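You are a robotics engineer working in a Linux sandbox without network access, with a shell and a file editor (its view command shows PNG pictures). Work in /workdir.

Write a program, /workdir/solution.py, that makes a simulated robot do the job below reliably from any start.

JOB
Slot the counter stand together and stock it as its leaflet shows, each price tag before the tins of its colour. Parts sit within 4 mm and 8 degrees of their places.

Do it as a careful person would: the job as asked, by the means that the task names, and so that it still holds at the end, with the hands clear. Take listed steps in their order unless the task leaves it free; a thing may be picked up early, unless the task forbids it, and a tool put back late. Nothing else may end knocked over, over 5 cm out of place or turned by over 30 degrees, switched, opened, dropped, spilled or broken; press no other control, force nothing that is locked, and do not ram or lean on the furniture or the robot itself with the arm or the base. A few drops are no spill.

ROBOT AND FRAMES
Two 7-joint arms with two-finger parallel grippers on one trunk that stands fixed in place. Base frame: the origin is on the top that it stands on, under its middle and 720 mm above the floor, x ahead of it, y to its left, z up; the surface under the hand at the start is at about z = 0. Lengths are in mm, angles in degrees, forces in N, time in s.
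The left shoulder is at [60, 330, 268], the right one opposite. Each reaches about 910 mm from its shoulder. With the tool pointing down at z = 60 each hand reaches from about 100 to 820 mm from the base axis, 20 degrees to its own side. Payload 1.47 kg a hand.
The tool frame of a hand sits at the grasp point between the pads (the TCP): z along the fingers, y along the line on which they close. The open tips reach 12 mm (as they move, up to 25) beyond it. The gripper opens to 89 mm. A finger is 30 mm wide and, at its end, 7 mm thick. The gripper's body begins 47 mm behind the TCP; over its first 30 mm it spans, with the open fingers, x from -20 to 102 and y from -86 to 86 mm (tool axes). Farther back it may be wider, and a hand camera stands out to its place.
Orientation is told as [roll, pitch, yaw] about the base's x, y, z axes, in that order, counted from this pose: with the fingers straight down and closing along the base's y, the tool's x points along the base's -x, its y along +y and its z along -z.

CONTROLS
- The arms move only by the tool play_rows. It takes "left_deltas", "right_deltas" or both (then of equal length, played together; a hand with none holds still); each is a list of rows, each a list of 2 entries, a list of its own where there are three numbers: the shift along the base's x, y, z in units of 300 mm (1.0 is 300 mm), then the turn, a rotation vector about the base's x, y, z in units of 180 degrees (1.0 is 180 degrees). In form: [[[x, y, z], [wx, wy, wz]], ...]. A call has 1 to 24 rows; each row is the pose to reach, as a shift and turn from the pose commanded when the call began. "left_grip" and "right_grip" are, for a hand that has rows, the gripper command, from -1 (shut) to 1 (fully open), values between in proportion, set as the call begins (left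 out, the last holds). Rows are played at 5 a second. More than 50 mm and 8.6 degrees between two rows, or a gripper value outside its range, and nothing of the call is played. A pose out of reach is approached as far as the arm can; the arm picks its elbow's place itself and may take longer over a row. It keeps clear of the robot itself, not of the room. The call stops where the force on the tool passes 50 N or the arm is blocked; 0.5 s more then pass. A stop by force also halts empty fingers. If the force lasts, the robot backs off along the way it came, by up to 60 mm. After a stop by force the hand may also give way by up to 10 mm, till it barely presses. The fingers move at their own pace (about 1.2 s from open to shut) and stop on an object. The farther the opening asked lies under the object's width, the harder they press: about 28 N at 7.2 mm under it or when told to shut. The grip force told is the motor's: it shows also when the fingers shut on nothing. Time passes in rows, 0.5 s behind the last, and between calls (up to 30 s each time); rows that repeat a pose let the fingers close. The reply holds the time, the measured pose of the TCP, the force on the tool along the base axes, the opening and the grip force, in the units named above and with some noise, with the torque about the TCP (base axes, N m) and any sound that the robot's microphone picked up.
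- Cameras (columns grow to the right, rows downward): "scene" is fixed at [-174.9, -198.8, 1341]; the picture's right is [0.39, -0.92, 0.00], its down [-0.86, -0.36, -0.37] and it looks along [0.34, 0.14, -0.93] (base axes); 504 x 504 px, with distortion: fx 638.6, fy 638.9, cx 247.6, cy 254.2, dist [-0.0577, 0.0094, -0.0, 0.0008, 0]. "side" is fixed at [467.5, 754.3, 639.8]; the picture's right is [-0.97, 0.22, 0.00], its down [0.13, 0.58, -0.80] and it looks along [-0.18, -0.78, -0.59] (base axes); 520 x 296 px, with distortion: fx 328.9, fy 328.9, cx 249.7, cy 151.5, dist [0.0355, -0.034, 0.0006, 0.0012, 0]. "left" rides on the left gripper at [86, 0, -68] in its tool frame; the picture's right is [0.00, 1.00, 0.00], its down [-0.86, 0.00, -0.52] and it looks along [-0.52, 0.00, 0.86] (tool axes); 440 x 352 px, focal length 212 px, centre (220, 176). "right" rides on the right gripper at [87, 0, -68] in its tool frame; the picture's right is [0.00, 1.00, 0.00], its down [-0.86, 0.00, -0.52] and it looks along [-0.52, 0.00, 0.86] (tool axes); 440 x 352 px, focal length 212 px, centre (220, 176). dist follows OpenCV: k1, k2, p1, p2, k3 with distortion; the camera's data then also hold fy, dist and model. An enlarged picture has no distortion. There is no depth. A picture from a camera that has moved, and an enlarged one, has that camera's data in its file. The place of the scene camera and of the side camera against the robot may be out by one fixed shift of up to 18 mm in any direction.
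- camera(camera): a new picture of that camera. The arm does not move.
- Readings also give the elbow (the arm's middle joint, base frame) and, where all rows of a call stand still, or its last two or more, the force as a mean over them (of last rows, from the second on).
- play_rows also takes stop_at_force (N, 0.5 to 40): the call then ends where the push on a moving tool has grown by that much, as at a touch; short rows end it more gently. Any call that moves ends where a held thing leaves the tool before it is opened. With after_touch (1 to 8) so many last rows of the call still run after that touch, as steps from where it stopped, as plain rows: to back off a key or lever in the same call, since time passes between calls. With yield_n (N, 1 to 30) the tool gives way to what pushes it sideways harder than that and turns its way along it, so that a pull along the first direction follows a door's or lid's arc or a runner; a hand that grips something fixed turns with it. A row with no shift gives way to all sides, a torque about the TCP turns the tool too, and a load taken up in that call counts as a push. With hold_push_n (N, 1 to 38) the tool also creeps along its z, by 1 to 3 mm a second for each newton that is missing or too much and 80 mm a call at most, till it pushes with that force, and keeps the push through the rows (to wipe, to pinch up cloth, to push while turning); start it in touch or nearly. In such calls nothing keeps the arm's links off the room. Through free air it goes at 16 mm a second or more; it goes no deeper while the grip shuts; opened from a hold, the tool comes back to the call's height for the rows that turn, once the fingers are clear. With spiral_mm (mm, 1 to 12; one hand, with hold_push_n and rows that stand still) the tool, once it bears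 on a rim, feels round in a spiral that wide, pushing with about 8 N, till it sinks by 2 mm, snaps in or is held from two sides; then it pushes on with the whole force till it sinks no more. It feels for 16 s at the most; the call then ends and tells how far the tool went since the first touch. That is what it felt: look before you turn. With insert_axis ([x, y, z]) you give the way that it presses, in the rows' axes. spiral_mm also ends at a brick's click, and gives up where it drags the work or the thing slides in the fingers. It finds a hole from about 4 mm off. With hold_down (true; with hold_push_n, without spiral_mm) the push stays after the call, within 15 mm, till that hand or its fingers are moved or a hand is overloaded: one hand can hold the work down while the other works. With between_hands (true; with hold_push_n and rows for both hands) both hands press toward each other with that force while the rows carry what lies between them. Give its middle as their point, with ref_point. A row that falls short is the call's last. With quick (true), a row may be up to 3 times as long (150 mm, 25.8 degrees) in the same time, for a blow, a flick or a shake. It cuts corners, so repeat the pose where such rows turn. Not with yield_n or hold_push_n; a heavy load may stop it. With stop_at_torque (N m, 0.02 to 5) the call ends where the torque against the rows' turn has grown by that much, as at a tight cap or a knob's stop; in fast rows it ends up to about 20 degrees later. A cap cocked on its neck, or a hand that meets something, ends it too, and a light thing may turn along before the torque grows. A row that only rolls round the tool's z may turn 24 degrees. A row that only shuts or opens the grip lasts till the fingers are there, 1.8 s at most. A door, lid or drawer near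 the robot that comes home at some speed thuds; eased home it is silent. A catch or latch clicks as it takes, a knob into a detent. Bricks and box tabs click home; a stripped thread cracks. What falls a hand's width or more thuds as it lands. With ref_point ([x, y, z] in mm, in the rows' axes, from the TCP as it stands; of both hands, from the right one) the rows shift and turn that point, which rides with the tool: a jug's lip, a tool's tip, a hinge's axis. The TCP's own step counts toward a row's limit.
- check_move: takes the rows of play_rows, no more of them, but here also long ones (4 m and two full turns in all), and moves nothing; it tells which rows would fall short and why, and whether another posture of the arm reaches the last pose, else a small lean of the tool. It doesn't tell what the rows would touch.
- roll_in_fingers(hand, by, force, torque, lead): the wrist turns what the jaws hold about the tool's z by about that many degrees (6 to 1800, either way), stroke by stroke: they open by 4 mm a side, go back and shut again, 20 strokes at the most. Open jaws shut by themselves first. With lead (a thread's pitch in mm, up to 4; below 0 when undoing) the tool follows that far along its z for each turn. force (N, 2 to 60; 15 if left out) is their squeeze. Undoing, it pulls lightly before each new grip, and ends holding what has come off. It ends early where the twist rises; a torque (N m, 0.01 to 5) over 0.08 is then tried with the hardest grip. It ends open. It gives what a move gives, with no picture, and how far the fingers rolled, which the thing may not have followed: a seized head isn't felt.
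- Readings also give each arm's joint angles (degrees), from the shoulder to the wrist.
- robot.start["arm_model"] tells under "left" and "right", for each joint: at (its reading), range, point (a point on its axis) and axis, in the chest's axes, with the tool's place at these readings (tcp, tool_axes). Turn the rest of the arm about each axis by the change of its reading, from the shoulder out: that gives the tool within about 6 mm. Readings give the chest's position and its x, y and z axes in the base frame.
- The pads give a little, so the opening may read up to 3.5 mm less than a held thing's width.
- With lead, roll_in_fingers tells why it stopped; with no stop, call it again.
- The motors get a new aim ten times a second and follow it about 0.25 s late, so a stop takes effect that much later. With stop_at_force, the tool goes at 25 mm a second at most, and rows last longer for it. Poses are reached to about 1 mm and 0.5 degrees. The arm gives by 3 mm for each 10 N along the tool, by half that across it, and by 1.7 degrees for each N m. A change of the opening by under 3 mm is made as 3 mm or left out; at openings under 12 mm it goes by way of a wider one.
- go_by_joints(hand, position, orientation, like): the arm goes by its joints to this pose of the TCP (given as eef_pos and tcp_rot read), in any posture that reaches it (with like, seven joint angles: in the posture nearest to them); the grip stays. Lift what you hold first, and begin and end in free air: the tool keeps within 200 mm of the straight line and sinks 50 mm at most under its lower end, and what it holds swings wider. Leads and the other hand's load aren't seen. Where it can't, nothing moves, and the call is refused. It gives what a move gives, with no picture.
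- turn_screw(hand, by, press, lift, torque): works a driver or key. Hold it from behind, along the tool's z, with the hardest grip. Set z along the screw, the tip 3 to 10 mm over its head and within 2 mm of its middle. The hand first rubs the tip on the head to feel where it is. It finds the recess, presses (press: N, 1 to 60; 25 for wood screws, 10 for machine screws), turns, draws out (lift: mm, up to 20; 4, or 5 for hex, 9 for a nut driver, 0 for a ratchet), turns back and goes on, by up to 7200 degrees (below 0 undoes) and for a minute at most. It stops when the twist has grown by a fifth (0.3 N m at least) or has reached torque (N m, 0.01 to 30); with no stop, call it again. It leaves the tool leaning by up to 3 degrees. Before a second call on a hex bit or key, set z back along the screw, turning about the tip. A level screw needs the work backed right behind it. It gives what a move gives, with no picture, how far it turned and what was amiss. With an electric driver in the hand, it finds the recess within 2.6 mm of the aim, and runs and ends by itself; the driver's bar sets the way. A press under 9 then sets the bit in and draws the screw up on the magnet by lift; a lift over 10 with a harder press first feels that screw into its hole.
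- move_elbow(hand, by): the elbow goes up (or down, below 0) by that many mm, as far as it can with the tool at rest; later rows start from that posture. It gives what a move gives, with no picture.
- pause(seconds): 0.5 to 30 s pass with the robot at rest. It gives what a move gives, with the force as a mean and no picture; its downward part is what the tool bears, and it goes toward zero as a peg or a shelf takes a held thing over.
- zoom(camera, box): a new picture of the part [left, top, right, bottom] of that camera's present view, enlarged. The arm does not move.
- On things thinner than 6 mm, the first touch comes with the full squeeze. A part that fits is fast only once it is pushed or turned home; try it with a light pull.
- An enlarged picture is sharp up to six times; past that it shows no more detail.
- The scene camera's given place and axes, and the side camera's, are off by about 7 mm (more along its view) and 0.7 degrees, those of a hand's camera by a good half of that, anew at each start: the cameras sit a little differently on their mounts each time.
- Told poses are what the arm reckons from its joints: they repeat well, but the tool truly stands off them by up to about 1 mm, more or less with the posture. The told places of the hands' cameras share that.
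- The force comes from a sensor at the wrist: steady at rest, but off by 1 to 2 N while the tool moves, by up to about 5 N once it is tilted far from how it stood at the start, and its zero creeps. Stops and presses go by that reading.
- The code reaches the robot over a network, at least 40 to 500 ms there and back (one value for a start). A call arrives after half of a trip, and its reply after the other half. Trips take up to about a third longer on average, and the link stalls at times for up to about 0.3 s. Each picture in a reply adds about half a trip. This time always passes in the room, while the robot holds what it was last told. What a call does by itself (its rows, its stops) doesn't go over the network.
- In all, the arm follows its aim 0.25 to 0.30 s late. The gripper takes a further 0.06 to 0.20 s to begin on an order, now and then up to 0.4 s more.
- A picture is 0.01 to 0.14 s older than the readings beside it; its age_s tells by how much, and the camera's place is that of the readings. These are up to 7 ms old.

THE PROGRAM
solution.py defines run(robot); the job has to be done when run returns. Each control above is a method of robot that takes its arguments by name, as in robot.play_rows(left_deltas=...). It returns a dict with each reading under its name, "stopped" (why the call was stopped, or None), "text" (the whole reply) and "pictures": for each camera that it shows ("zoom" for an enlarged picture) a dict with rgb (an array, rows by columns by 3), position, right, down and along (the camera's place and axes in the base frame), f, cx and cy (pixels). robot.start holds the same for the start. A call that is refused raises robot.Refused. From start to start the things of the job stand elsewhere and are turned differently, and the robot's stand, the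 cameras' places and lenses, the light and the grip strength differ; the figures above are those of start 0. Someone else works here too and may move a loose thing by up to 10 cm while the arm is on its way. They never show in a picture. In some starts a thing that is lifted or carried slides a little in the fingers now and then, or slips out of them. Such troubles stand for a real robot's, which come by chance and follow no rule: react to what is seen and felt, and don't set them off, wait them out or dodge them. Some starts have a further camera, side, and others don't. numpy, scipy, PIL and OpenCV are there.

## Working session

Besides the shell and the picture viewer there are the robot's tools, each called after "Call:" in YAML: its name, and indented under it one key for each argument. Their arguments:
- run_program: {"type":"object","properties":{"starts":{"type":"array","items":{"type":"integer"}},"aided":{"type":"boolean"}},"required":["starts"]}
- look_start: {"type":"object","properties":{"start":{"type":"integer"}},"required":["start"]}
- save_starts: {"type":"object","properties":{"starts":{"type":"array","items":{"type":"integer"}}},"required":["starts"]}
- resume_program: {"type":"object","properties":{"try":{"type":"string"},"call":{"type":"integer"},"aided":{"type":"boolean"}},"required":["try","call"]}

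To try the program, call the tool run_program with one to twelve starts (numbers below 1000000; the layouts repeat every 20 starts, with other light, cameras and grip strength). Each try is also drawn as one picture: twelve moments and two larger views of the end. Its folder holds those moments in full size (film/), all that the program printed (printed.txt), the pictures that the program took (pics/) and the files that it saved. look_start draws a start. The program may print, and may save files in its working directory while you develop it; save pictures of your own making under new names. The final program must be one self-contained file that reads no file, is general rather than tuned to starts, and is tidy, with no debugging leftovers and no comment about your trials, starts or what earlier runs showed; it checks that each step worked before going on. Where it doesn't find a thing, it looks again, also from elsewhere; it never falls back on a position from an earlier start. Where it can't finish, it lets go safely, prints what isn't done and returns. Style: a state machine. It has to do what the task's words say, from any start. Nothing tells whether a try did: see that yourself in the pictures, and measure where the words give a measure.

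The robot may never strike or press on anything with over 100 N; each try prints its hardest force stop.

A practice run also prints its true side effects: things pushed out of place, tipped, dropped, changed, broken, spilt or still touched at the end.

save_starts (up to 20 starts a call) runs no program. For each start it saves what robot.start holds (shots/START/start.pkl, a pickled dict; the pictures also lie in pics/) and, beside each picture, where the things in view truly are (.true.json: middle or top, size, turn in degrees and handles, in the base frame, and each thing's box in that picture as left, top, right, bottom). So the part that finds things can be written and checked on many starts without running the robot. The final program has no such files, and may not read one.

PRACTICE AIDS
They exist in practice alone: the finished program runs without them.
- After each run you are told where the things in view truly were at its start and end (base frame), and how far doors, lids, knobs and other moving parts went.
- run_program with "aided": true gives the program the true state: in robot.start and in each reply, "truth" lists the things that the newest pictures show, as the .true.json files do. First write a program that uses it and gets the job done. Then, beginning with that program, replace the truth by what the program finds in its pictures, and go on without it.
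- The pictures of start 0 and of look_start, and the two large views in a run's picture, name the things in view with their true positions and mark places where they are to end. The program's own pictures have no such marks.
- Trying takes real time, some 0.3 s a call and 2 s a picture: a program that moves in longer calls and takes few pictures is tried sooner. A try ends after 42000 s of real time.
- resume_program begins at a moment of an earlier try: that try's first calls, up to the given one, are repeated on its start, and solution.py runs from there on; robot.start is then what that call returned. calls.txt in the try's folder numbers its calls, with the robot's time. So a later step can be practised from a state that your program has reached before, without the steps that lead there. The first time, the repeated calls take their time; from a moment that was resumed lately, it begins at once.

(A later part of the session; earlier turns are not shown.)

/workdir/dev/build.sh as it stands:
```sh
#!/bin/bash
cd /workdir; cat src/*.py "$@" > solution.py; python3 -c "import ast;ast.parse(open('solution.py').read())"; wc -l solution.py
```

```bash
cd /workdir; dev/build.sh; md5sum solution.py; cat src/10_geometry.py src/20_models.py
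```

```text
2789 solution.py
da6585d8f83e78c755e93978e3d7fd5d  solution.py
"""Slot the counter stand together and stock it as its leaflet shows.

The program keeps a 3-D model of the table top, which it fits to the edges and
colours in its pictures, and plans every grip and arm move against that model.
A state machine (class Job, at the end) takes the parts in the leaflet's order.
Lengths are in mm, angles in degrees, forces in N; poses are 4 x 4 matrices.
"""
import itertools
from collections import Counter
from contextlib import suppress
from dataclasses import dataclass, replace
from enum import Enum
from functools import cached_property, lru_cache

import cv2
import numpy as np
from scipy.optimize import least_squares
from scipy.sparse.csgraph import dijkstra
from scipy.spatial import ConvexHull
from scipy.spatial.transform import Rotation

# ---------------------------------------------------------------- geometry

X, Y, Z = np.eye(3)
CHANCE = np.random.default_rng(0)


def pose_of(shift=(0, 0, 0), turn=(0, 0, 0)):
    """Pose(s) from shift(s) and rotation vector(s)."""
    shift, turn = np.broadcast_arrays(np.asarray(shift, float), np.asarray(turn, float))
    pose = np.zeros(shift.shape[:-1] + (4, 4))
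    axes = Rotation.from_rotvec(turn.reshape(-1, 3).copy(), degrees=True).as_matrix()
    pose[..., :3, :3] = axes.reshape(shift.shape[:-1] + (3, 3))
    pose[..., :3, 3] = shift
    pose[..., 3, 3] = 1
    return pose


def yaws(*values):
    return pose_of(turn=np.outer(np.concatenate(values), Z))


def paired(poses, steps):
    """Each of the poses, followed by each of the steps."""
    return (poses[:, None] @ steps).reshape(-1, 4, 4)


def frame(origin, y_axis, z_axis):
    """Pose with the given z axis, and its y axis as near as can be to the given one."""
    z_axis = unit(z_axis)
    x_axis = unit(np.cross(y_axis, z_axis))
    pose = np.eye(4)
    pose[:3] = np.column_stack([x_axis, np.cross(z_axis, x_axis), z_axis, origin])
    return pose


def turn_of(pose):
    return Rotation.from_matrix(pose[..., :3, :3]).as_rotvec(degrees=True)


def heading(pose):
    return np.degrees(np.arctan2(pose[1, 0], pose[0, 0]))


def moved(pose, shift):
    """The pose shifted along the base's axes."""
    return pose_of(shift) @ pose


def apart(first, second):
    """Distance and angle between two poses."""
    step = inv(first) @ second
    return norm(step[..., :3, 3]), norm(turn_of(step))


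def apply(pose, points):
    """Points carried by one pose, or by each of many."""
    return np.asarray(points) @ np.swapaxes(pose[..., :3, :3], -1, -2) + (
        pose[:3, 3] if pose.ndim == 2 else pose[..., None, :3, 3])


def inv(pose):
    return np.linalg.inv(pose)


def norm(vectors):
    return np.linalg.norm(vectors, axis=-1)


def unit(vectors):
    return np.asarray(vectors) / np.maximum(norm(vectors), 1e-9)[..., None]


def angle(first, second):
    return np.degrees(np.arccos(np.clip(np.sum(unit(first) * unit(second), -1), -1, 1)))


def grid(*values):
    """All combinations of the values, one to a row."""
    return np.stack(np.meshgrid(*values, indexing="ij"), -1).reshape(-1, len(values)).astype(float)


def span(reach, step):
    """Values from -reach to reach, with 0 among them."""
    count = int(np.ceil(reach / step))
    return np.linspace(-reach, reach, 2 * count + 1)


class Solid:
    """A convex piece of a shape, given by its corners."""

    def __init__(self, corners):
        self.corners = np.asarray(corners, float)
        self.planes = np.unique(ConvexHull(self.corners).equations.round(5) + 0.0, axis=0)

    def heights(self, points):
        return points @ self.planes[:, :3].T + self.planes[:, 3]

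    def distance(self, points):
        over = self.heights(points)
        return norm(np.maximum(over, 0)) + np.minimum(over.max(-1), 0)

    def lines(self):
        on = np.abs(self.heights(self.corners)) < 0.02
        return [self.corners[[i, j]] for i, j in itertools.combinations(range(len(on)), 2)
                if (on[i] & on[j]).sum() >= 2]

    def hides(self, eye, points, grown):
        """Whether the solid, grown by so much, lies between the eye and each point."""
        start, end = self.heights(eye) - grown, self.heights(points) - grown
        with np.errstate(divide="ignore", invalid="ignore"):
            crossing = start / (start - end)
        enter = np.where(start > 0, crossing, 0).max(-1)
        leave = np.where(end > 0, crossing, 1).min(-1)
        return (enter < leave) & ~((start > 0) & (end > 0)).any(-1)

    def skin(self, step):
        """Points spread over the faces."""
        points = []
        for plane, height in zip(self.planes, self.heights(self.corners).T):
            ring = self.corners[np.abs(height) < 0.02]
            side = ring[1:][np.argmin(norm(ring[1:] - ring[0]))] - ring[0]
            face = frame(ring[0], side, plane[:3])
            flat = apply(inv(face), ring)
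            low, size = flat.min(0), np.ptp(flat, axis=0)
            counts = np.maximum(np.round(size / step), 1)
            spots = apply(face, low + size * (grid(*map(np.arange, counts)) + 0.5) / counts)
            points.append(spots[self.heights(spots).max(-1) < 0.05])
        return np.vstack(points)


class Drum(Solid):
    """An upright cylinder."""

    def __init__(self, radius, low, high, x=0, y=0):
        super().__init__(np.vstack([circle(x, y, z, radius, 20)[:-1] for z in (low, high)]))
        self.middle, self.half = np.array([x, y, (low + high) / 2]), [radius, (high - low) / 2]

    def distance(self, points):
        points = points - self.middle
        over = np.stack([norm(points[..., :2]), np.abs(points[..., 2])], -1) - self.half
        return norm(np.maximum(over, 0)) + np.minimum(over.max(-1), 0)


def box(xs, ys, zs):
    return Solid(grid(xs, ys, zs))


def slab(outline, ys):
    """A convex outline in x and z, drawn out along y."""
    return Solid([(x, y, z) for x, z in outline for y in ys])


def circle(x, y, z, radius, count=36):
    turns = np.linspace(0, 2 * np.pi, count + 1)
    return np.column_stack([x + radius * np.cos(turns), y + radius * np.sin(turns), turns * 0 + z])


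def dotted(lines, step):
    """Points along polylines, and the lines' directions there."""
    points, ways = [np.zeros((0, 3))], [np.zeros((0, 3))]
    for line in lines:
        line = np.asarray(line, float)
        for start, end in zip(line[:-1], line[1:]):
            count = int(norm(end - start) / step + 0.6)
            points.append(start + np.outer((np.arange(count) + 0.5) / max(count, 1), end - start))
            ways.append(np.tile(unit(end - start), (count, 1)))
    return np.vstack(points), np.vstack(ways)


class Shape:
    """Solids (for sight lines and clearance) and the edges that show in a picture."""

    def __init__(self, solids, lines=(), step=4.0):
        self.solids, self.step = solids, step
        self.dots, self.ways = dotted(lines, step)
        self.corners = np.vstack([solid.corners for solid in solids])
        self.low, self.high = self.corners.min(0), self.corners.max(0)

    def edges(self, eye):
        return self.dots, self.ways

    @cached_property
    def skin(self):
        return np.vstack([solid.skin(2.5 * self.step) for solid in self.solids])

    @cached_property
    def feelers(self):
        """Points that stand for the shape when its clearance is reckoned."""
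        lines = [line for solid in self.solids for line in solid.lines()]
        return np.vstack([self.corners, dotted(lines, 2 * self.step)[0], self.skin])

    def distance(self, points, within):
        """Distance of each point from the shape; only a lower bound beyond `within`."""
        distance = np.maximum(self.low - points, points - self.high).max(-1)
        near = distance < within
        if near.any():
            distance[near] = np.min([solid.distance(points[near]) for solid in self.solids], 0)
        return distance

    def hides(self, eye, points, grown):
        hidden = np.zeros(len(points), bool)
        rays = unit(points - eye)
        miss = norm(np.cross((self.low + self.high) / 2 - eye, rays))
        near = miss < norm(self.high - self.low) / 2 + grown + 1
        if near.any():
            hidden[near] = np.any([solid.hides(eye, points[near], grown)
                                   for solid in self.solids], 0)
        return hidden


# --------------------------------------------------------- shapes of things
# Loose parts have their origin in their middle, the other things under it.
# x runs along a thing, y from its front to its back, z upward.

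FLAVOURS = ("strawberry", "pandan", "vanilla")
PLATE_TOP, STEP_TOP, GROOVE_TOP, RING_HEIGHT = 12.0, 45.0, 26.0, 8.0
GROOVE_X, RING_X, RING_Y = 105.0, 62.0, 33.0
TIN_RADIUS, TIN_HEIGHT, TIN_BAND = 22.5, 95.0, 3.9  # its bottom and a band round that are bare metal
TAG_HALF, TAG_BRIDGE = np.array([22.0, 5.0, 13.5]), 5.0
RACK_TOP, RIB_TOP, RACK_PITCH = 8.0, 26.0, 44.0
TRAY_TOP, RAIL_TOP, RAIL_Y = 4.0, 34.0, -75.0
SLOT_HALF, MOUTH_HALF, MOUTH_DEPTH = 2.9, 4.9, 3.5
SIDE_SLOTS = {"front": (-66, -23.5), "middle": (0, 3.5), "header": (66, 29)}  # x, z of the floor
SHEET = pose_of(2 * Z, 60 * X)
PLAN_VIEW, PLAN_SCALE = SHEET @ pose_of((100, 47, 0)), 0.392  # the leaflet's picture "from above"
CROSS_BOARDS = {"front": (40, 18), "middle": (47, 22), "header": (155, 38)}  # height, slot depth


def drawn_out(outline, half):
    """The edges of an outline in x and z that is drawn out along y."""
    closed = outline + outline[:1]
    return ([[(x, y, z) for x, z in closed] for y in (-half, half)]
            + [[(x, -half, z), (x, half, z)] for x, z in outline])


def slot(x, floor, rim):
    """The outline of a slot with a chamfered mouth; rim(x) is the board's edge."""
    inward = MOUTH_DEPTH * np.sign(floor - rim(x))
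    left, right = ([(x + side * MOUTH_HALF, rim(x + side * MOUTH_HALF)),
                    (x + side * SLOT_HALF, rim(x + side * SLOT_HALF) + inward),
                    (x + side * SLOT_HALF, floor)] for side in (-1, 1))
    return left + right[::-1]


def side_rim(x):
    return 23 + 0.425 * x


def side_board():
    outline = [(80, side_rim(80)), (80, -57), (-80, -57), (-80, side_rim(-80))]
    slots = [point for x, floor in SIDE_SLOTS.values() for point in slot(x, floor, side_rim)]
    return Shape([slab(outline, (-2.5, 2.5))], drawn_out(outline + slots, 2.5), step=3)


def cross_board(height, depth):
    half = height / 2
    outline = [(125, -half), (125, half), (-125, half), (-125, -half)]
    slots = [point for x in (-GROOVE_X, GROOVE_X) for point in slot(x, depth - half, lambda _: -half)]
    return Shape([slab(outline, (-2.5, 2.5))], drawn_out(outline + slots, 2.5), step=3)


def tag_shape():
    length, width, height = TAG_HALF
    outline = [(width, height), (-width, height)] + slot(0, height - TAG_BRIDGE, lambda _: -height)
    lines = [np.array(line)[:, [1, 0, 2]] for line in drawn_out(outline, length)]
    solids = [box((-length, length), (-width, width), (height - TAG_BRIDGE, height))]
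    solids += [box((-length, length), (side * SLOT_HALF, side * width), (-height, height))
               for side in (-1, 1)]
    return Shape(solids, lines, step=1.6)


class TinShape(Shape):
    def __init__(self):
        half = TIN_HEIGHT / 2
        super().__init__([Drum(TIN_RADIUS, -half, half)],
                         [circle(0, 0, z, TIN_RADIUS, 48) for z in (-half, TIN_BAND - half, half)], step=3)
        self.skin = self.skin[self.skin[:, 2] > TIN_BAND - half]

    def edges(self, eye):
        """Its rims, and the two lines where its wall turns away from the eye."""
        spread = np.arccos(min(TIN_RADIUS / max(norm(eye[:2]), 1e-6), 1))
        turns = np.arctan2(eye[1], eye[0]) + np.array([-spread, spread] if spread > 0.3 else [])
        dots, ways = dotted([[(TIN_RADIUS * np.cos(turn), TIN_RADIUS * np.sin(turn), z)
                              for z in (self.low[2], self.high[2])] for turn in turns], 4)
        return np.vstack([self.dots, dots]), np.vstack([self.ways, ways])


def foot_shape():
    blocks = [box((-124.8, 124.8), (-87.8, 87.8), (0.7, PLATE_TOP - 0.7)),
              box((-91.8, 91.8), (6.7, 60.6), (PLATE_TOP, STEP_TOP))]
    for x in (-GROOVE_X, GROOVE_X):
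        for side in (-1, 1):
            blocks += [box((x + side * 4.9, x + side * 6.9), (-80.8, 80.8), (PLATE_TOP, GROOVE_TOP)),
                       box((x - 6.9, x + 6.9), (side * 82.8, side * 85.8), (PLATE_TOP, GROOVE_TOP))]
    lines = [line for block in blocks for line in block.lines()]
    rings = []
    for x in (-RING_X, 0, RING_X):
        for y, floor in ((-RING_Y, PLATE_TOP), (RING_Y, STEP_TOP)):
            rings.append(Drum(26.7, floor, floor + RING_HEIGHT, x, y))
            lines += [circle(x, y, floor + RING_HEIGHT, 26.7), circle(x, y, floor + RING_HEIGHT, 25.3),
                      circle(x, y, floor, 26.7)]
    return Shape(blocks + rings, lines)


def rack_shape():
    plate = box((-128, 128), (-105, 105), (0, RACK_TOP))
    holders = [box((-60, 60), (row * RACK_PITCH - 7, row * RACK_PITCH + 7), (RACK_TOP, RIB_TOP))
               for row in range(-2, 3)]
    return Shape([plate] + holders, plate.lines(), step=5)


def tray_shape():
    rail = box((-114, 114), (RAIL_Y - 2.5, RAIL_Y + 2.5), (TRAY_TOP, RAIL_TOP))
    solids, lines = [box((-119, 119), (-99, 99), (0, TRAY_TOP)), rail], rail.lines()
    for side in (-1, 1):
        solids += [box((side * 115, side * 120), (-100, 100), (2, 10)),
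                   box((-120, 120), (side * 95, side * 100), (2, 10))]
        for z in (2, 9):
            lines += [[(side * 120, -85, z), (side * 120, 85, z)],
                      [(-105, side * 100, z), (105, side * 100, z)]]
    return Shape(solids, lines, step=5)


def leaflet_shape():
    """A sloping sheet with ruled panels, from the middle of its lower edge."""
    lines = [apply(SHEET, [(-210, y, 0), (210, y, 0)]) for y in (94, 182, 270, 304)]
    lines += [apply(SHEET, [(x, 94, 0), (x, 270, 0)]) for x in (-200, -100, 0, 100, 200)]
    lines += [apply(PLAN_VIEW, PLAN_SCALE * grid((-125, 125), (-88, 88), [0])[[0, 1, 3, 2, 0]])]
    corners = np.vstack([apply(SHEET, grid((-210, 210), (0, 304), [0])), grid((-210, 210), [193], [0])])
    return Shape([Solid(corners)], lines, step=6)


FOOT, RACK, TRAY = foot_shape(), rack_shape(), tray_shape()
SIDE, TAG, TIN = side_board(), tag_shape(), TinShape()
CROSS = {name: cross_board(*size) for name, size in CROSS_BOARDS.items()}
LEAFLET, FOOT_BOX = leaflet_shape(), grid(*zip(FOOT.low, FOOT.high))
# Two stacked crates, from under their corner that is nearest to the stand, with the lower one's edges.
CRATES = Shape([Solid([(x, y, z) for x, front in ((-8, -10), (600, -45)) for y in (front, 400) for z in (0, 500)])],
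               [[(80, 42, 0), (330, 42, 0)], [(52, 70, 0), (52, 300, 0)],
                [(30, 0, 236), (300, 0, 236)], [(0, 30, 236), (0, 300, 236)]], step=20)
CARTON = Shape([box((425, 800), (-380, 0), (0, 460))])  # it stands beside the crates, in their frame
POLE = Shape([box((-95, 72), (-26, 26), (0, 145)), Drum(48, 0, 60),
              slab([(-65, 145), (-5, 145), (-115, 700), (-175, 700)], (-22, 22))])
HEAD = Shape([box((-200, 90), (-90, 90), (700, 1000))])
# Where low things and tall things may stand, as long as they haven't been seen.
LOW_ZONE = Shape([box((90, 900), (-900, 900), (0, 170))])
TALL_ZONE = Shape([box((390, 900), (-900, 900), (0, 280)), box((380, 900), (-900, -120), (0, 490)),
                   box((40, 900), (-900, -600), (0, 450))])


class Body:
    """A thing in the model; once built into the stand, it goes with its `base`, the foot."""

    def __init__(self, name, shape, colour=None, pose=None):
        self.name, self.shape, self.colour = name, shape, colour
        self.base, self.own_pose = None, pose

    @property
    def pose(self):
        return self.own_pose if self.base is None else self.base.pose @ self.own_pose

    @pose.setter
    def pose(self, pose):
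        self.own_pose = pose if self.base is None else inv(self.base.pose) @ pose

    def rest_on(self, base):
        pose, self.base = self.pose, base
        self.pose = pose

    @property
    def place(self):
        return self.pose[:3, 3]

    @property
    def corners(self):
        return apply(self.pose, self.shape.corners)

    def distance(self, points, within=60):
        return self.shape.distance(apply(inv(self.pose), points), within)

    def hides(self, eye, points, grown):
        back = inv(self.pose)
        return self.shape.hides(apply(back, eye), apply(back, points), grown)
```

```bash
cd /workdir; cat src/60_cell.py src/65_seats.py src/70_grips.py
```

```text
# -------------------------------------------------------------------- cell

class Cell:
    """The robot, its cameras, and the model of what stands round it."""

    def __init__(self, robot):
        self.robot, self.readings = robot, dict(robot.start)
        self.arms = {hand: Arm(self, hand) for hand in HANDS}
        self.whim = 0  # how much chance has a say in where to look from
        self.margin = 1  # the least room for the fingers in a planned grip
        self.forget()
        self.mounts = {hand: inv(arm.tool) @ self.cameras[hand].whole.eye for hand, arm in self.arms.items()}

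    def forget(self):
        """Know nothing but the robot, and its cameras as they are told."""
        self.cameras = {name: Camera(name, picture) for name, picture in self.robot.start["pictures"].items()}
        self.bodies = [Body("pole", POLE, pose=np.eye(4))]
        self.keep_out = [HEAD, LOW_ZONE, TALL_ZONE]

    def call(self, control, **arguments):
        try:
            reply = getattr(self.robot, control)(**arguments)
        except self.robot.Refused as refusal:
            raise Setback(f"{control} was refused: {refusal}") from refusal
        self.readings.update(reply)
        for arm in self.arms.values():
            if arm.load is not None:
                arm.load.pose = arm.tool @ arm.hold
        return reply

    def known(self):
        return [body for body in self.bodies if body.own_pose is not None]

    def standing(self):
        loads = [arm.load for arm in self.arms.values()]
        return [body for body in self.known() if body not in loads]

    def zones(self):
        return [Body("zone", shape, pose=np.eye(4)) for shape in self.keep_out]

    def obstacles(self):
        return self.standing() + self.zones()

    def station(self, name):
        """Where the camera stands, once the arms have come to rest."""
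        camera = self.cameras[name]
        self.call("pause", seconds=1.3)
        if name in HANDS:
            camera.whole.station.pose = self.arms[name].tool @ self.mounts[name]
        return Station(camera, camera.whole.station.pose,
                       [screen for arm in self.arms.values() for screen in arm.screens(name)])

    def shoot(self, station, points=None, grain=0.5):
        """Up to four enlarged views that cover the points, at about `grain` mm a pixel or finer."""
        whole = station.camera.whole
        boxes = [np.r_[0, 0, whole.size]]
        if points is not None:
            pixels, margin = whole.pixels(points), 2 + 8 / whole.pixel_size(points.mean(0))
            low = np.clip(pixels.min(0) - margin, 0, whole.size)
            size = np.clip(pixels.max(0) + margin, 0, whole.size) - low
            zoom = np.clip(whole.pixel_size(points.mean(0)) / grain, 1, 6)
            counts = np.clip(np.ceil(size * zoom / whole.size - 0.2), 1, 2)
            half = whole.size * np.clip((size / counts / whole.size).max(), 1 / 6, 1) / 2
            middles = np.clip(low + (grid(*map(np.arange, counts)) + 0.5) * size / counts, half, whole.size - half)
            boxes = np.hstack([middles - half, middles + half])
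        return [View(station, self.call("zoom", camera=station.camera.name, box=box.tolist())["pictures"]["zoom"])
                for box in boxes]

    def viewpoints(self, arm, points, towards):
        """Postures from which the arm's camera sees the points, each with a cost, the best first."""
        middle = (points.min(0) + points.max(0)) / 2
        nearest = max(1.7 * norm(points - middle).max(), 190)
        ways = grid(np.arange(0, 360, 20), (15, 30, 45, 60))
        ways = np.vstack([Rotation.from_euler("ZY", ways, degrees=True).apply(Z), unit(towards)])
        offsets = np.vstack([ways * (nearest + more) for more in (0, 70, 160, 270)])
        bodies = self.known() + arm.other.screens(arm.hand)
        here = arm.tool @ self.mounts[arm.hand]
        into_tool = inv(self.mounts[arm.hand] @ pose_of(turn=10 * X))
        rolls = pose_of(turn=np.outer(np.arange(0, 360, 20), Z))
        joints, costs = [], []
        for index, offset in enumerate([here[:3, 3] - middle, *offsets]):
            astray = angle(offset, np.array(towards)).min()
            if astray > 75:
                continue
            tools = frame(middle + offset, X, -offset) @ rolls @ into_tool if index else arm.tool[None]
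            postures = posture(arm.hand, tools) if index else arm.joints[None]
            usable = ~np.isnan(postures[:, 0])
            if not usable.any():
                continue
            hidden = np.any([body.hides(middle + offset, points, -0.3) for body in bodies], 0)
            local = apply(inv(tools[usable] @ self.mounts[arm.hand]), points)
            beside = (np.abs(local[..., :2] / np.maximum(local[..., 2:], 1) + (0, 0.2)) > (1, 0.62)).any(-1)
            joints.append(postures[usable])
            costs.append(astray + 90 * (hidden | beside).mean(-1) + 0.03 * norm(offset) + 10 * bool(index)
                         + self.whim * CHANCE.random()
                         + 0.05 * np.abs(postures[usable] - arm.joints).max(-1)
                         + 0.1 * angle(tools[usable, :3, 2], -Z)
                         + 0.08 * np.maximum(SENSE[arm.hand] * tools[usable, 1, 3], 0))
        if not costs:
            return []
        joints, costs = np.vstack(joints), np.concatenate(costs)
        return [(costs[index], arm, joints[index]) for index in np.argsort(costs)]

    def look(self, points, towards, arms=None, busy=None):
        """Bring a hand's camera to where it sees the points, from about one of the directions.

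        With `busy`, the other arm stays where it is and keeps room for these postures.
        """
        choices = [choice for arm in arms or self.arms.values()
                   for choice in self.viewpoints(arm, points[thinned(len(points), 60)], towards)]
        tries = 0
        for _, arm, joints in sorted(choices, key=lambda choice: choice[0]):
            if busy is not None and arm.other.elbow_room(busy, joints).min() < 35:
                continue
            if np.array_equal(joints, arm.joints):
                return self.station(arm.hand)
            if tries < 5 and arm.rooms(joints[None], busy is None).min() > 35:
                tries += 1
                way = arm.route(joints, busy is None)
                if way is None:
                    continue
                if busy is None:
                    arm.travel(joints)
                else:
                    arm.follow(way)
                return self.station(arm.hand)
        raise Unseen("no place to look from")


# ------------------------------------------------------------------- seats

@dataclass
class Seat:
    """A part's place in the stand, in the foot's frame."""
    name: str
    pose: np.ndarray
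    way_in: np.ndarray  # offsets from the place, from just clear of the seat to past all that may catch
    pushes: tuple = (15, 24)  # the forces to try in pressing the part home
    part: Body = None
    tries: int = 0

    @property
    def lead(self):
        return self.way_in[0, 2]

    def way_from(self, height):
        """What is left of the way in, for a part at that height."""
        passed = max((self.way_in[:, 2] >= height).sum(), 1)
        return [np.minimum(self.way_in[passed - 1], (np.inf, np.inf, height)), *self.way_in[passed:]]

    def poses(self, shape):
        """The part's poses in this seat that look alike, each with a cost for facing another way."""
        turns = span(180, 18)[1:] if shape is TIN else np.array([0] if shape is SIDE else [0, 180])
        return [(self.pose @ pose_of(turn=turn * Z), 0.06 * abs(turn)) for turn in turns]

    def snags(self, part, foot):
        """Poses in which the part may be left hanging in this seat, with one end too high or both."""
        home = min((foot.pose @ pose for pose, _ in self.poses(part.shape)), key=lambda pose: apart(pose, part.pose)[1])
        left, right = grid(*[np.arange(0, self.lead, 1.5)] * 2).T
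        pitches, bottom = np.degrees(np.arctan2(left - right, 2 * part.shape.high[0])), part.shape.low * Z
        ways = (itertools.product([0 * X], yaws(np.arange(0, 180, 30))[:, :3, 1]) if part.shape is TIN
                else itertools.product(np.outer((-2, 0, 2), X), [Y]))
        return np.vstack([home @ pose_of(bottom + shift + np.outer(left + right, Z / 2), np.outer(pitches, axis))
                          for shift, axis in ways]) @ pose_of(-bottom)

    def watched_from(self, foot):
        """Directions from which a part in this seat shows its face."""
        turns = (-35, 0, 35, 145, 180, 215) if "board" in self.name else (-50, -25, 0, 25, 50)
        return [(foot.pose @ self.pose @ pose_of(turn=turn * Z))[:3, :3] @ (0, -1, 0.9) for turn in turns]


def seats_for(flavours):
    """The seats in the order of the leaflet's steps, for the flavours from left to right."""
    def straight(first_mouth, last_mouth):
        return np.outer((first_mouth + 4, last_mouth - 6), Z)

    side_z, groove, clip = PLATE_TOP + SIDE.high[2], GROOVE_TOP - PLATE_TOP, 2 * TAG_HALF[2] - TAG_BRIDGE
    seats = [Seat("side board", pose_of((x, 0, side_z), 90 * Z), straight(groove, groove))
             for x in (-GROOVE_X, GROOVE_X)]
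    for name in ("header", "middle", "front"):
        (y, floor), (height, depth) = SIDE_SLOTS[name], CROSS_BOARDS[name]
        top = side_z + floor - depth + height
        way_in = straight(side_rim(y + MOUTH_HALF) - floor + depth, side_rim(y) - floor)
        if name == "header":  # the sides rock until it holds them, so it straddles them behind their slots first
            way_in = np.array([way_in[0] + 4 * Y, (0, 4, depth - 6), (0, 0.5, depth - 11), way_in[1]])
        seats.append(Seat(f"{name} board", pose_of((0, y, top - height / 2)), way_in))
    columns = list(zip(flavours, (-RING_X, 0, RING_X)))
    seats += [Seat(f"{flavour} tag", pose_of((x, y, top + TAG_BRIDGE - TAG_HALF[2])), straight(clip, clip))
              for flavour, x in columns]
    ring = straight(RING_HEIGHT, RING_HEIGHT + 2)
    return seats + [Seat(f"{flavour} tin", pose_of((x, row, floor + TIN_HEIGHT / 2)), ring, (8, 16))
                    for row, floor in ((RING_Y, STEP_TOP), (-RING_Y, PLATE_TOP)) for flavour, x in columns]


# ------------------------------------------------------------------- grips

MOST_LEAN = 66  # of the fingers, unless one is above the other
PASSING_WAY = 90  # from how far a hand comes straight up to a part that the other holds out


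@dataclass
class Grips:
    """Ways to hold a shape: tool poses in its frame, its width between the pads, and costs."""
    poses: np.ndarray
    width: float
    play: float  # by how much the fingers stand wider before and after
    costs: np.ndarray

    @property
    def gap(self):
        return self.width + self.play


def grips_on(corners, frames, play, anchor, leans, offsets, depths, least_area):
    """Grips on a convex block, with the pads across the y axis of each of the frames."""
    corners = apply(inv(frames[0]), corners)
    width, outline = np.ptp(corners[:, 1]), ConvexHull(corners[:, ::2]).equations
    face = grid(*(np.arange(low + 0.5, high) for low, high in zip(corners.min(0)[::2], corners.max(0)[::2])))
    face = np.insert(face[(face @ outline[:, :2].T + outline[:, 2] < 0).all(-1)], 1, 0, axis=1)
    poses, costs = [], []
    for lean, offset in itertools.product(leans, offsets):
        tool = pose_of(anchor, lean * Y) @ pose_of(offset * X) @ DOWN
        local = apply(inv(tool), face)
        under_pad = np.abs(local[:, 0]) < 14
        for depth in depths if under_pad.any() else ():
            tip = local[under_pad, 2].min() + depth
            touched = face[under_pad & (local[:, 2] < tip - 1)]
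            if len(touched) >= least_area:
                lever = abs(touched[:, 0].mean() - face[:, 0].mean())
                poses.append(tool @ pose_of((tip - tip_reach(width)) * Z))
                costs.append(0.5 * lever + 0.25 * abs(lean) + 40 * least_area / len(touched))
    poses = frames[:, None, None] @ np.array(poses) @ yaws([0, 180])[:, None]
    return Grips(poses.reshape(-1, 4, 4), width, play, np.tile(costs, 2 * len(frames)))


def edge_grips(shape):
    """Sets of grips across the upper and lower edges of a board that lies flat; for a side, towards its low end."""
    blocks = [grid((x - 30, x), (-2.5, 2.5), (SIDE.low[2], side_rim(x))) for x in (-12, -31, -50)]
    return [grips_on(corners, pose_of(corners.mean(0), np.outer((90, -90), X)), 10, 0 * Z, [0],
                     [0] if shape is SIDE else span(80, 20), (3.3, 7, 12), 70)
            for corners in (blocks if shape is SIDE else [shape.corners])]


@lru_cache(maxsize=None)
def grips_for(shape):
    """The grips in which a part can be seated, then sets that serve only to pick it up, the better ones first."""
    all_round = span(180, 15)[1:]
    if shape is TIN:
        across = yaws(np.arange(0, 180, 18))
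        return [grips_on(TIN.corners, across, 4, 38 * Z, span(54, 9), [0], (18, 24, 30, 36), 450),
                grips_on(TIN.corners, across, 8, 0 * Z, all_round, span(24, 12), (30, 38), 330),
                grips_on(TIN.corners, across, 6, 0 * Z, all_round, (-48, -36, 36, 48), (28, 36), 250)]
    if shape is TAG:
        leans = np.r_[span(60, 7.5), 112.5 + span(37.5, 12.5), span(37.5, 12.5) - 112.5]
        return [grips_on(TAG.corners, yaws([0]), 6, 8 * Z, span(50, 10), span(30, 6), (8, 12, 16, 21, 27), 110),
                grips_on(TAG.corners, yaws([90]), 6, 0 * Z, leans, span(20, 4), np.arange(7, 23, 1.5), 45),
                *(grips_on(TAG.corners, pose_of(turn=[turn]), 6, 0 * Z, all_round, span(28, 7), (6, 9, 14), 40)
                  for turn in (90 * X, 0 * X, 90 * Z))]
    anchor = (11, 0, side_rim(11) - 10) if shape is SIDE else (shape.high[2] - 10) * Z
    grips = [grips_on(shape.corners, yaws([0]), 8, anchor, span(50, 10), span(60, 15), (16, 22, 30, 37), 380),
             grips_on(shape.corners, yaws([0]), 10, 0 * Z, all_round, span(120, 20), (18, 28), 300)]
    return grips if shape is CROSS["header"] else grips + edge_grips(shape)


@lru_cache(maxsize=None)
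def askew_grips():
    """Sets of grips on a tag with the fingers wider and a little out of true; the tag lines up as they shut."""
    turns = pose_of(17 * Z, np.delete(grid(span(16, 16), [0], span(20, 20)), 4, axis=0)) @ pose_of(-14 * Z)
    sets = []
    for grips in grips_for(TAG)[2:]:
        some = thinned(len(grips.costs), 700)
        poses = paired(grips.poses[some], turns)
        points = apply(inv(poses), TAG.feelers)
        reached = (np.abs(points[..., 0]) < 13) & (points[..., 2] < tip_reach(grips.width) - 4)
        both = np.all([(reached & (side * points[..., 1] > 0.4 * grips.width)).any(-1) for side in (-1, 1)], 0)
        sets.append(Grips(poses[both], grips.width, grips.play + 12, np.repeat(grips.costs[some], len(turns))[both]))
    return sets


@dataclass
class Move:
    """How a part gets to a goal: by which arm and in which grip."""
    cost: float
    part: Body
    goal: np.ndarray
    arm: Arm
    grip: np.ndarray
    width: float
    play: float
    seat: Seat = None  # none where the part is only put aside
    shifts: bool = False  # whether it stays in its row of the rack
    drags: bool = False  # whether it is not gripped, but drawn along under the fingertips
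    then: object = None  # the other arm's Move, where the part is only held out to it


def way_up(tools):
    """The steepest direction along the pads; the more level these are, the more it leads back along the fingers."""
    across = tools[..., :3, 1]
    return unit(Z - across * across[..., 2:] - 0.4 * across[..., 2:] ** 8 * tools[..., :3, 2])


def clear_height(shape, pose, bodies):
    """How far the shape has to be lifted from the pose to have room all round."""
    heights = np.arange(55, 240, 15)
    rooms = room_for(apply(moved(pose, np.outer(heights, Z)), shape.feelers), 0, bodies)
    return heights[rooms < 20].max(initial=heights[0] - 15) + 15


def handicaps(arm, tools, gap, height, bodies):
    """What it costs to come down by `height` to each tool pose with that opening; inf if it can't be done."""
    _, firsts, repeats = np.unique(tools.reshape(-1, 16).round(1) + 0.0, axis=0,
                                   return_index=True, return_inverse=True)
    tools = tools[firsts]
    leans = angle(tools[:, :3, 2], -Z)
    lowest = apply(tools, fingers(round(gap)).corners)[..., 2].min(-1)
    costs = np.where((leans < MOST_LEAN + 35 * tools[:, 2, 1] ** 8) & (lowest > 1.5), 0.2 * leans, np.inf)
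    for spot in arm.sore_spots:
        costs += np.clip(60 - np.add(*apart(spot, tools)), 0, 45)
    tightness = np.zeros(len(tools))
    for lift in (0, height, height / 2):
        left = np.flatnonzero(costs < np.inf)
        if len(left):
            joints = posture(arm.hand, moved(tools[left], lift * way_up(tools[left])))
            costs[left[np.isnan(joints[:, 0])]] = np.inf
            left, joints = left[costs[left] < np.inf], joints[costs[left] < np.inf]
        for first in range(0, len(left), 200):
            some, postures = left[first:first + 200], joints[first:first + 200]
            others = np.max([arm.elbow_room(postures, rest) for rest in arm.other.rests()[2:]], 0)
            links = np.minimum(arm.link_room(postures, bodies), others) - 4
            hand = hand_room(link_poses(arm.hand, postures)[-1], gap, bodies, 8) - arm.cell.margin
            costs[some] += np.where((links > 0) & (hand > 0), 20 * np.clip(1 - links / 30, 0, 1) ** 2, np.inf)
            tightness[some] = np.clip(1 - hand / 5, tightness[some], 1)
    return (costs + 40 * tightness**2)[repeats.ravel()]


def best_move(arms, part, goals, bodies, sets):
    """The cheapest Move of the part to one of the goals (pose, cost) among the other bodies, or None."""
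    best = Move(np.inf, *[None] * 6)
    for (rank, grips), arm in itertools.product(enumerate(sets), arms if goals else ()):
        if rank > 1 and best.arm:
            break
        poses, extras = (np.array(column) for column in zip(*goals))
        lift, drop = (clear_height(part.shape, pose, bodies) for pose in (part.pose, poses[0]))
        picks = np.full(len(grips.costs), np.inf)
        apt = np.flatnonzero(angle(poses[:, None, 2, :3], -grips.poses[:, :3, 2]).min(0) < MOST_LEAN)
        picks[apt] = grips.costs[apt] + handicaps(arm, part.pose @ grips.poses[apt], grips.gap, lift, [*bodies, part])
        apt = np.flatnonzero(picks < np.inf)
        for some in np.array_split(apt, len(apt) // 200 + 1) if grips.play > 10 else ():
            picks[some[hand_room(part.pose @ grips.poses[some], grips.width, bodies, 8) < 0.5]] = np.inf
        bounds = (extras[:, None] + picks).ravel()
        for pairs in np.array_split(np.argsort(bounds), len(bounds) // 400 + 1):
            pairs = pairs[bounds[pairs] < best.cost]
            if not len(pairs):
                break
            ends, holds = poses[pairs // len(picks)], grips.poses[pairs % len(picks)]
            costs = bounds[pairs] + handicaps(arm, ends @ holds, grips.gap, drop, bodies)
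            pair = costs.argmin()
            if costs[pair] < best.cost:
                best = Move(costs[pair], part, ends[pair], arm, holds[pair], grips.width, grips.play)
    return best if best.arm else None


def meeting(give, bodies):
    """The best pose in the air for a part to pass from one hand to the other, or None."""
    take, turns = give.then, pose_of(turn=Rotation.random(2000, 0).as_rotvec(degrees=True))
    turns = turns[np.argsort(np.maximum((turns @ give.grip)[:, 2, 2], (turns @ take.grip)[:, 2, 2]))[:120]]
    poses = paired(pose_of(grid((250, 330), span(120, 120), (220, 320))), turns)
    rooms = room_for(apply(poses, give.part.shape.feelers[::4]), 0, bodies)
    costs, links = np.where(rooms > 35, 0.05 * poses[:, 2, 3], np.inf), []
    for move, height in ((give, 45), (take, PASSING_WAY)):
        costs += handicaps(move.arm, poses @ move.grip, move.width + move.play, height, bodies)
        links += arm_balls(move.arm.hand, np.nan_to_num(posture(move.arm.hand, poses @ move.grip)))
    costs[ball_gaps(*links) < 50] = np.inf
    return poses[costs.argmin()] if costs.min() < np.inf else None


def best_hand_over(arms, part, goals, bodies):
    """The cheapest Move by which one hand picks a board up and passes it to the other, or None."""
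    faces, *others = grips_for(part.shape)
    lift, moves = clear_height(part.shape, part.pose, bodies), []
    for arm in arms:
        puts = np.array([cost + faces.costs + handicaps(arm.other, goal @ faces.poses, faces.gap,
                                                        clear_height(part.shape, goal, bodies), bodies)
                         for goal, cost in goals])
        for grips in others:
            picks = grips.costs + handicaps(arm, part.pose @ grips.poses, grips.gap, lift, [*bodies, part])
            for pick in np.argsort(picks)[:min(60, (picks < np.inf).sum())]:
                room = ball_gaps(*hand_balls(faces.poses, faces.width), *hand_balls(grips.poses[pick], grips.width))
                costs = picks[pick] + puts + np.where(room > 1.5 * SELF_MARGIN, np.maximum(40 - room, 0), np.inf)
                goal, put = np.unravel_index(costs.argmin(), costs.shape)
                take = Move(0, part, goals[goal][0], arm.other, faces.poses[put], faces.width, faces.play)
                moves.append(Move(costs.min(), part, None, arm, grips.poses[pick], grips.width, grips.play, then=take))
    for move in sorted(moves, key=lambda move: move.cost)[:40:4]:
        move.goal = meeting(move, bodies) if move.cost < np.inf else None
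        if move.goal is not None:
            return move
    return None
```

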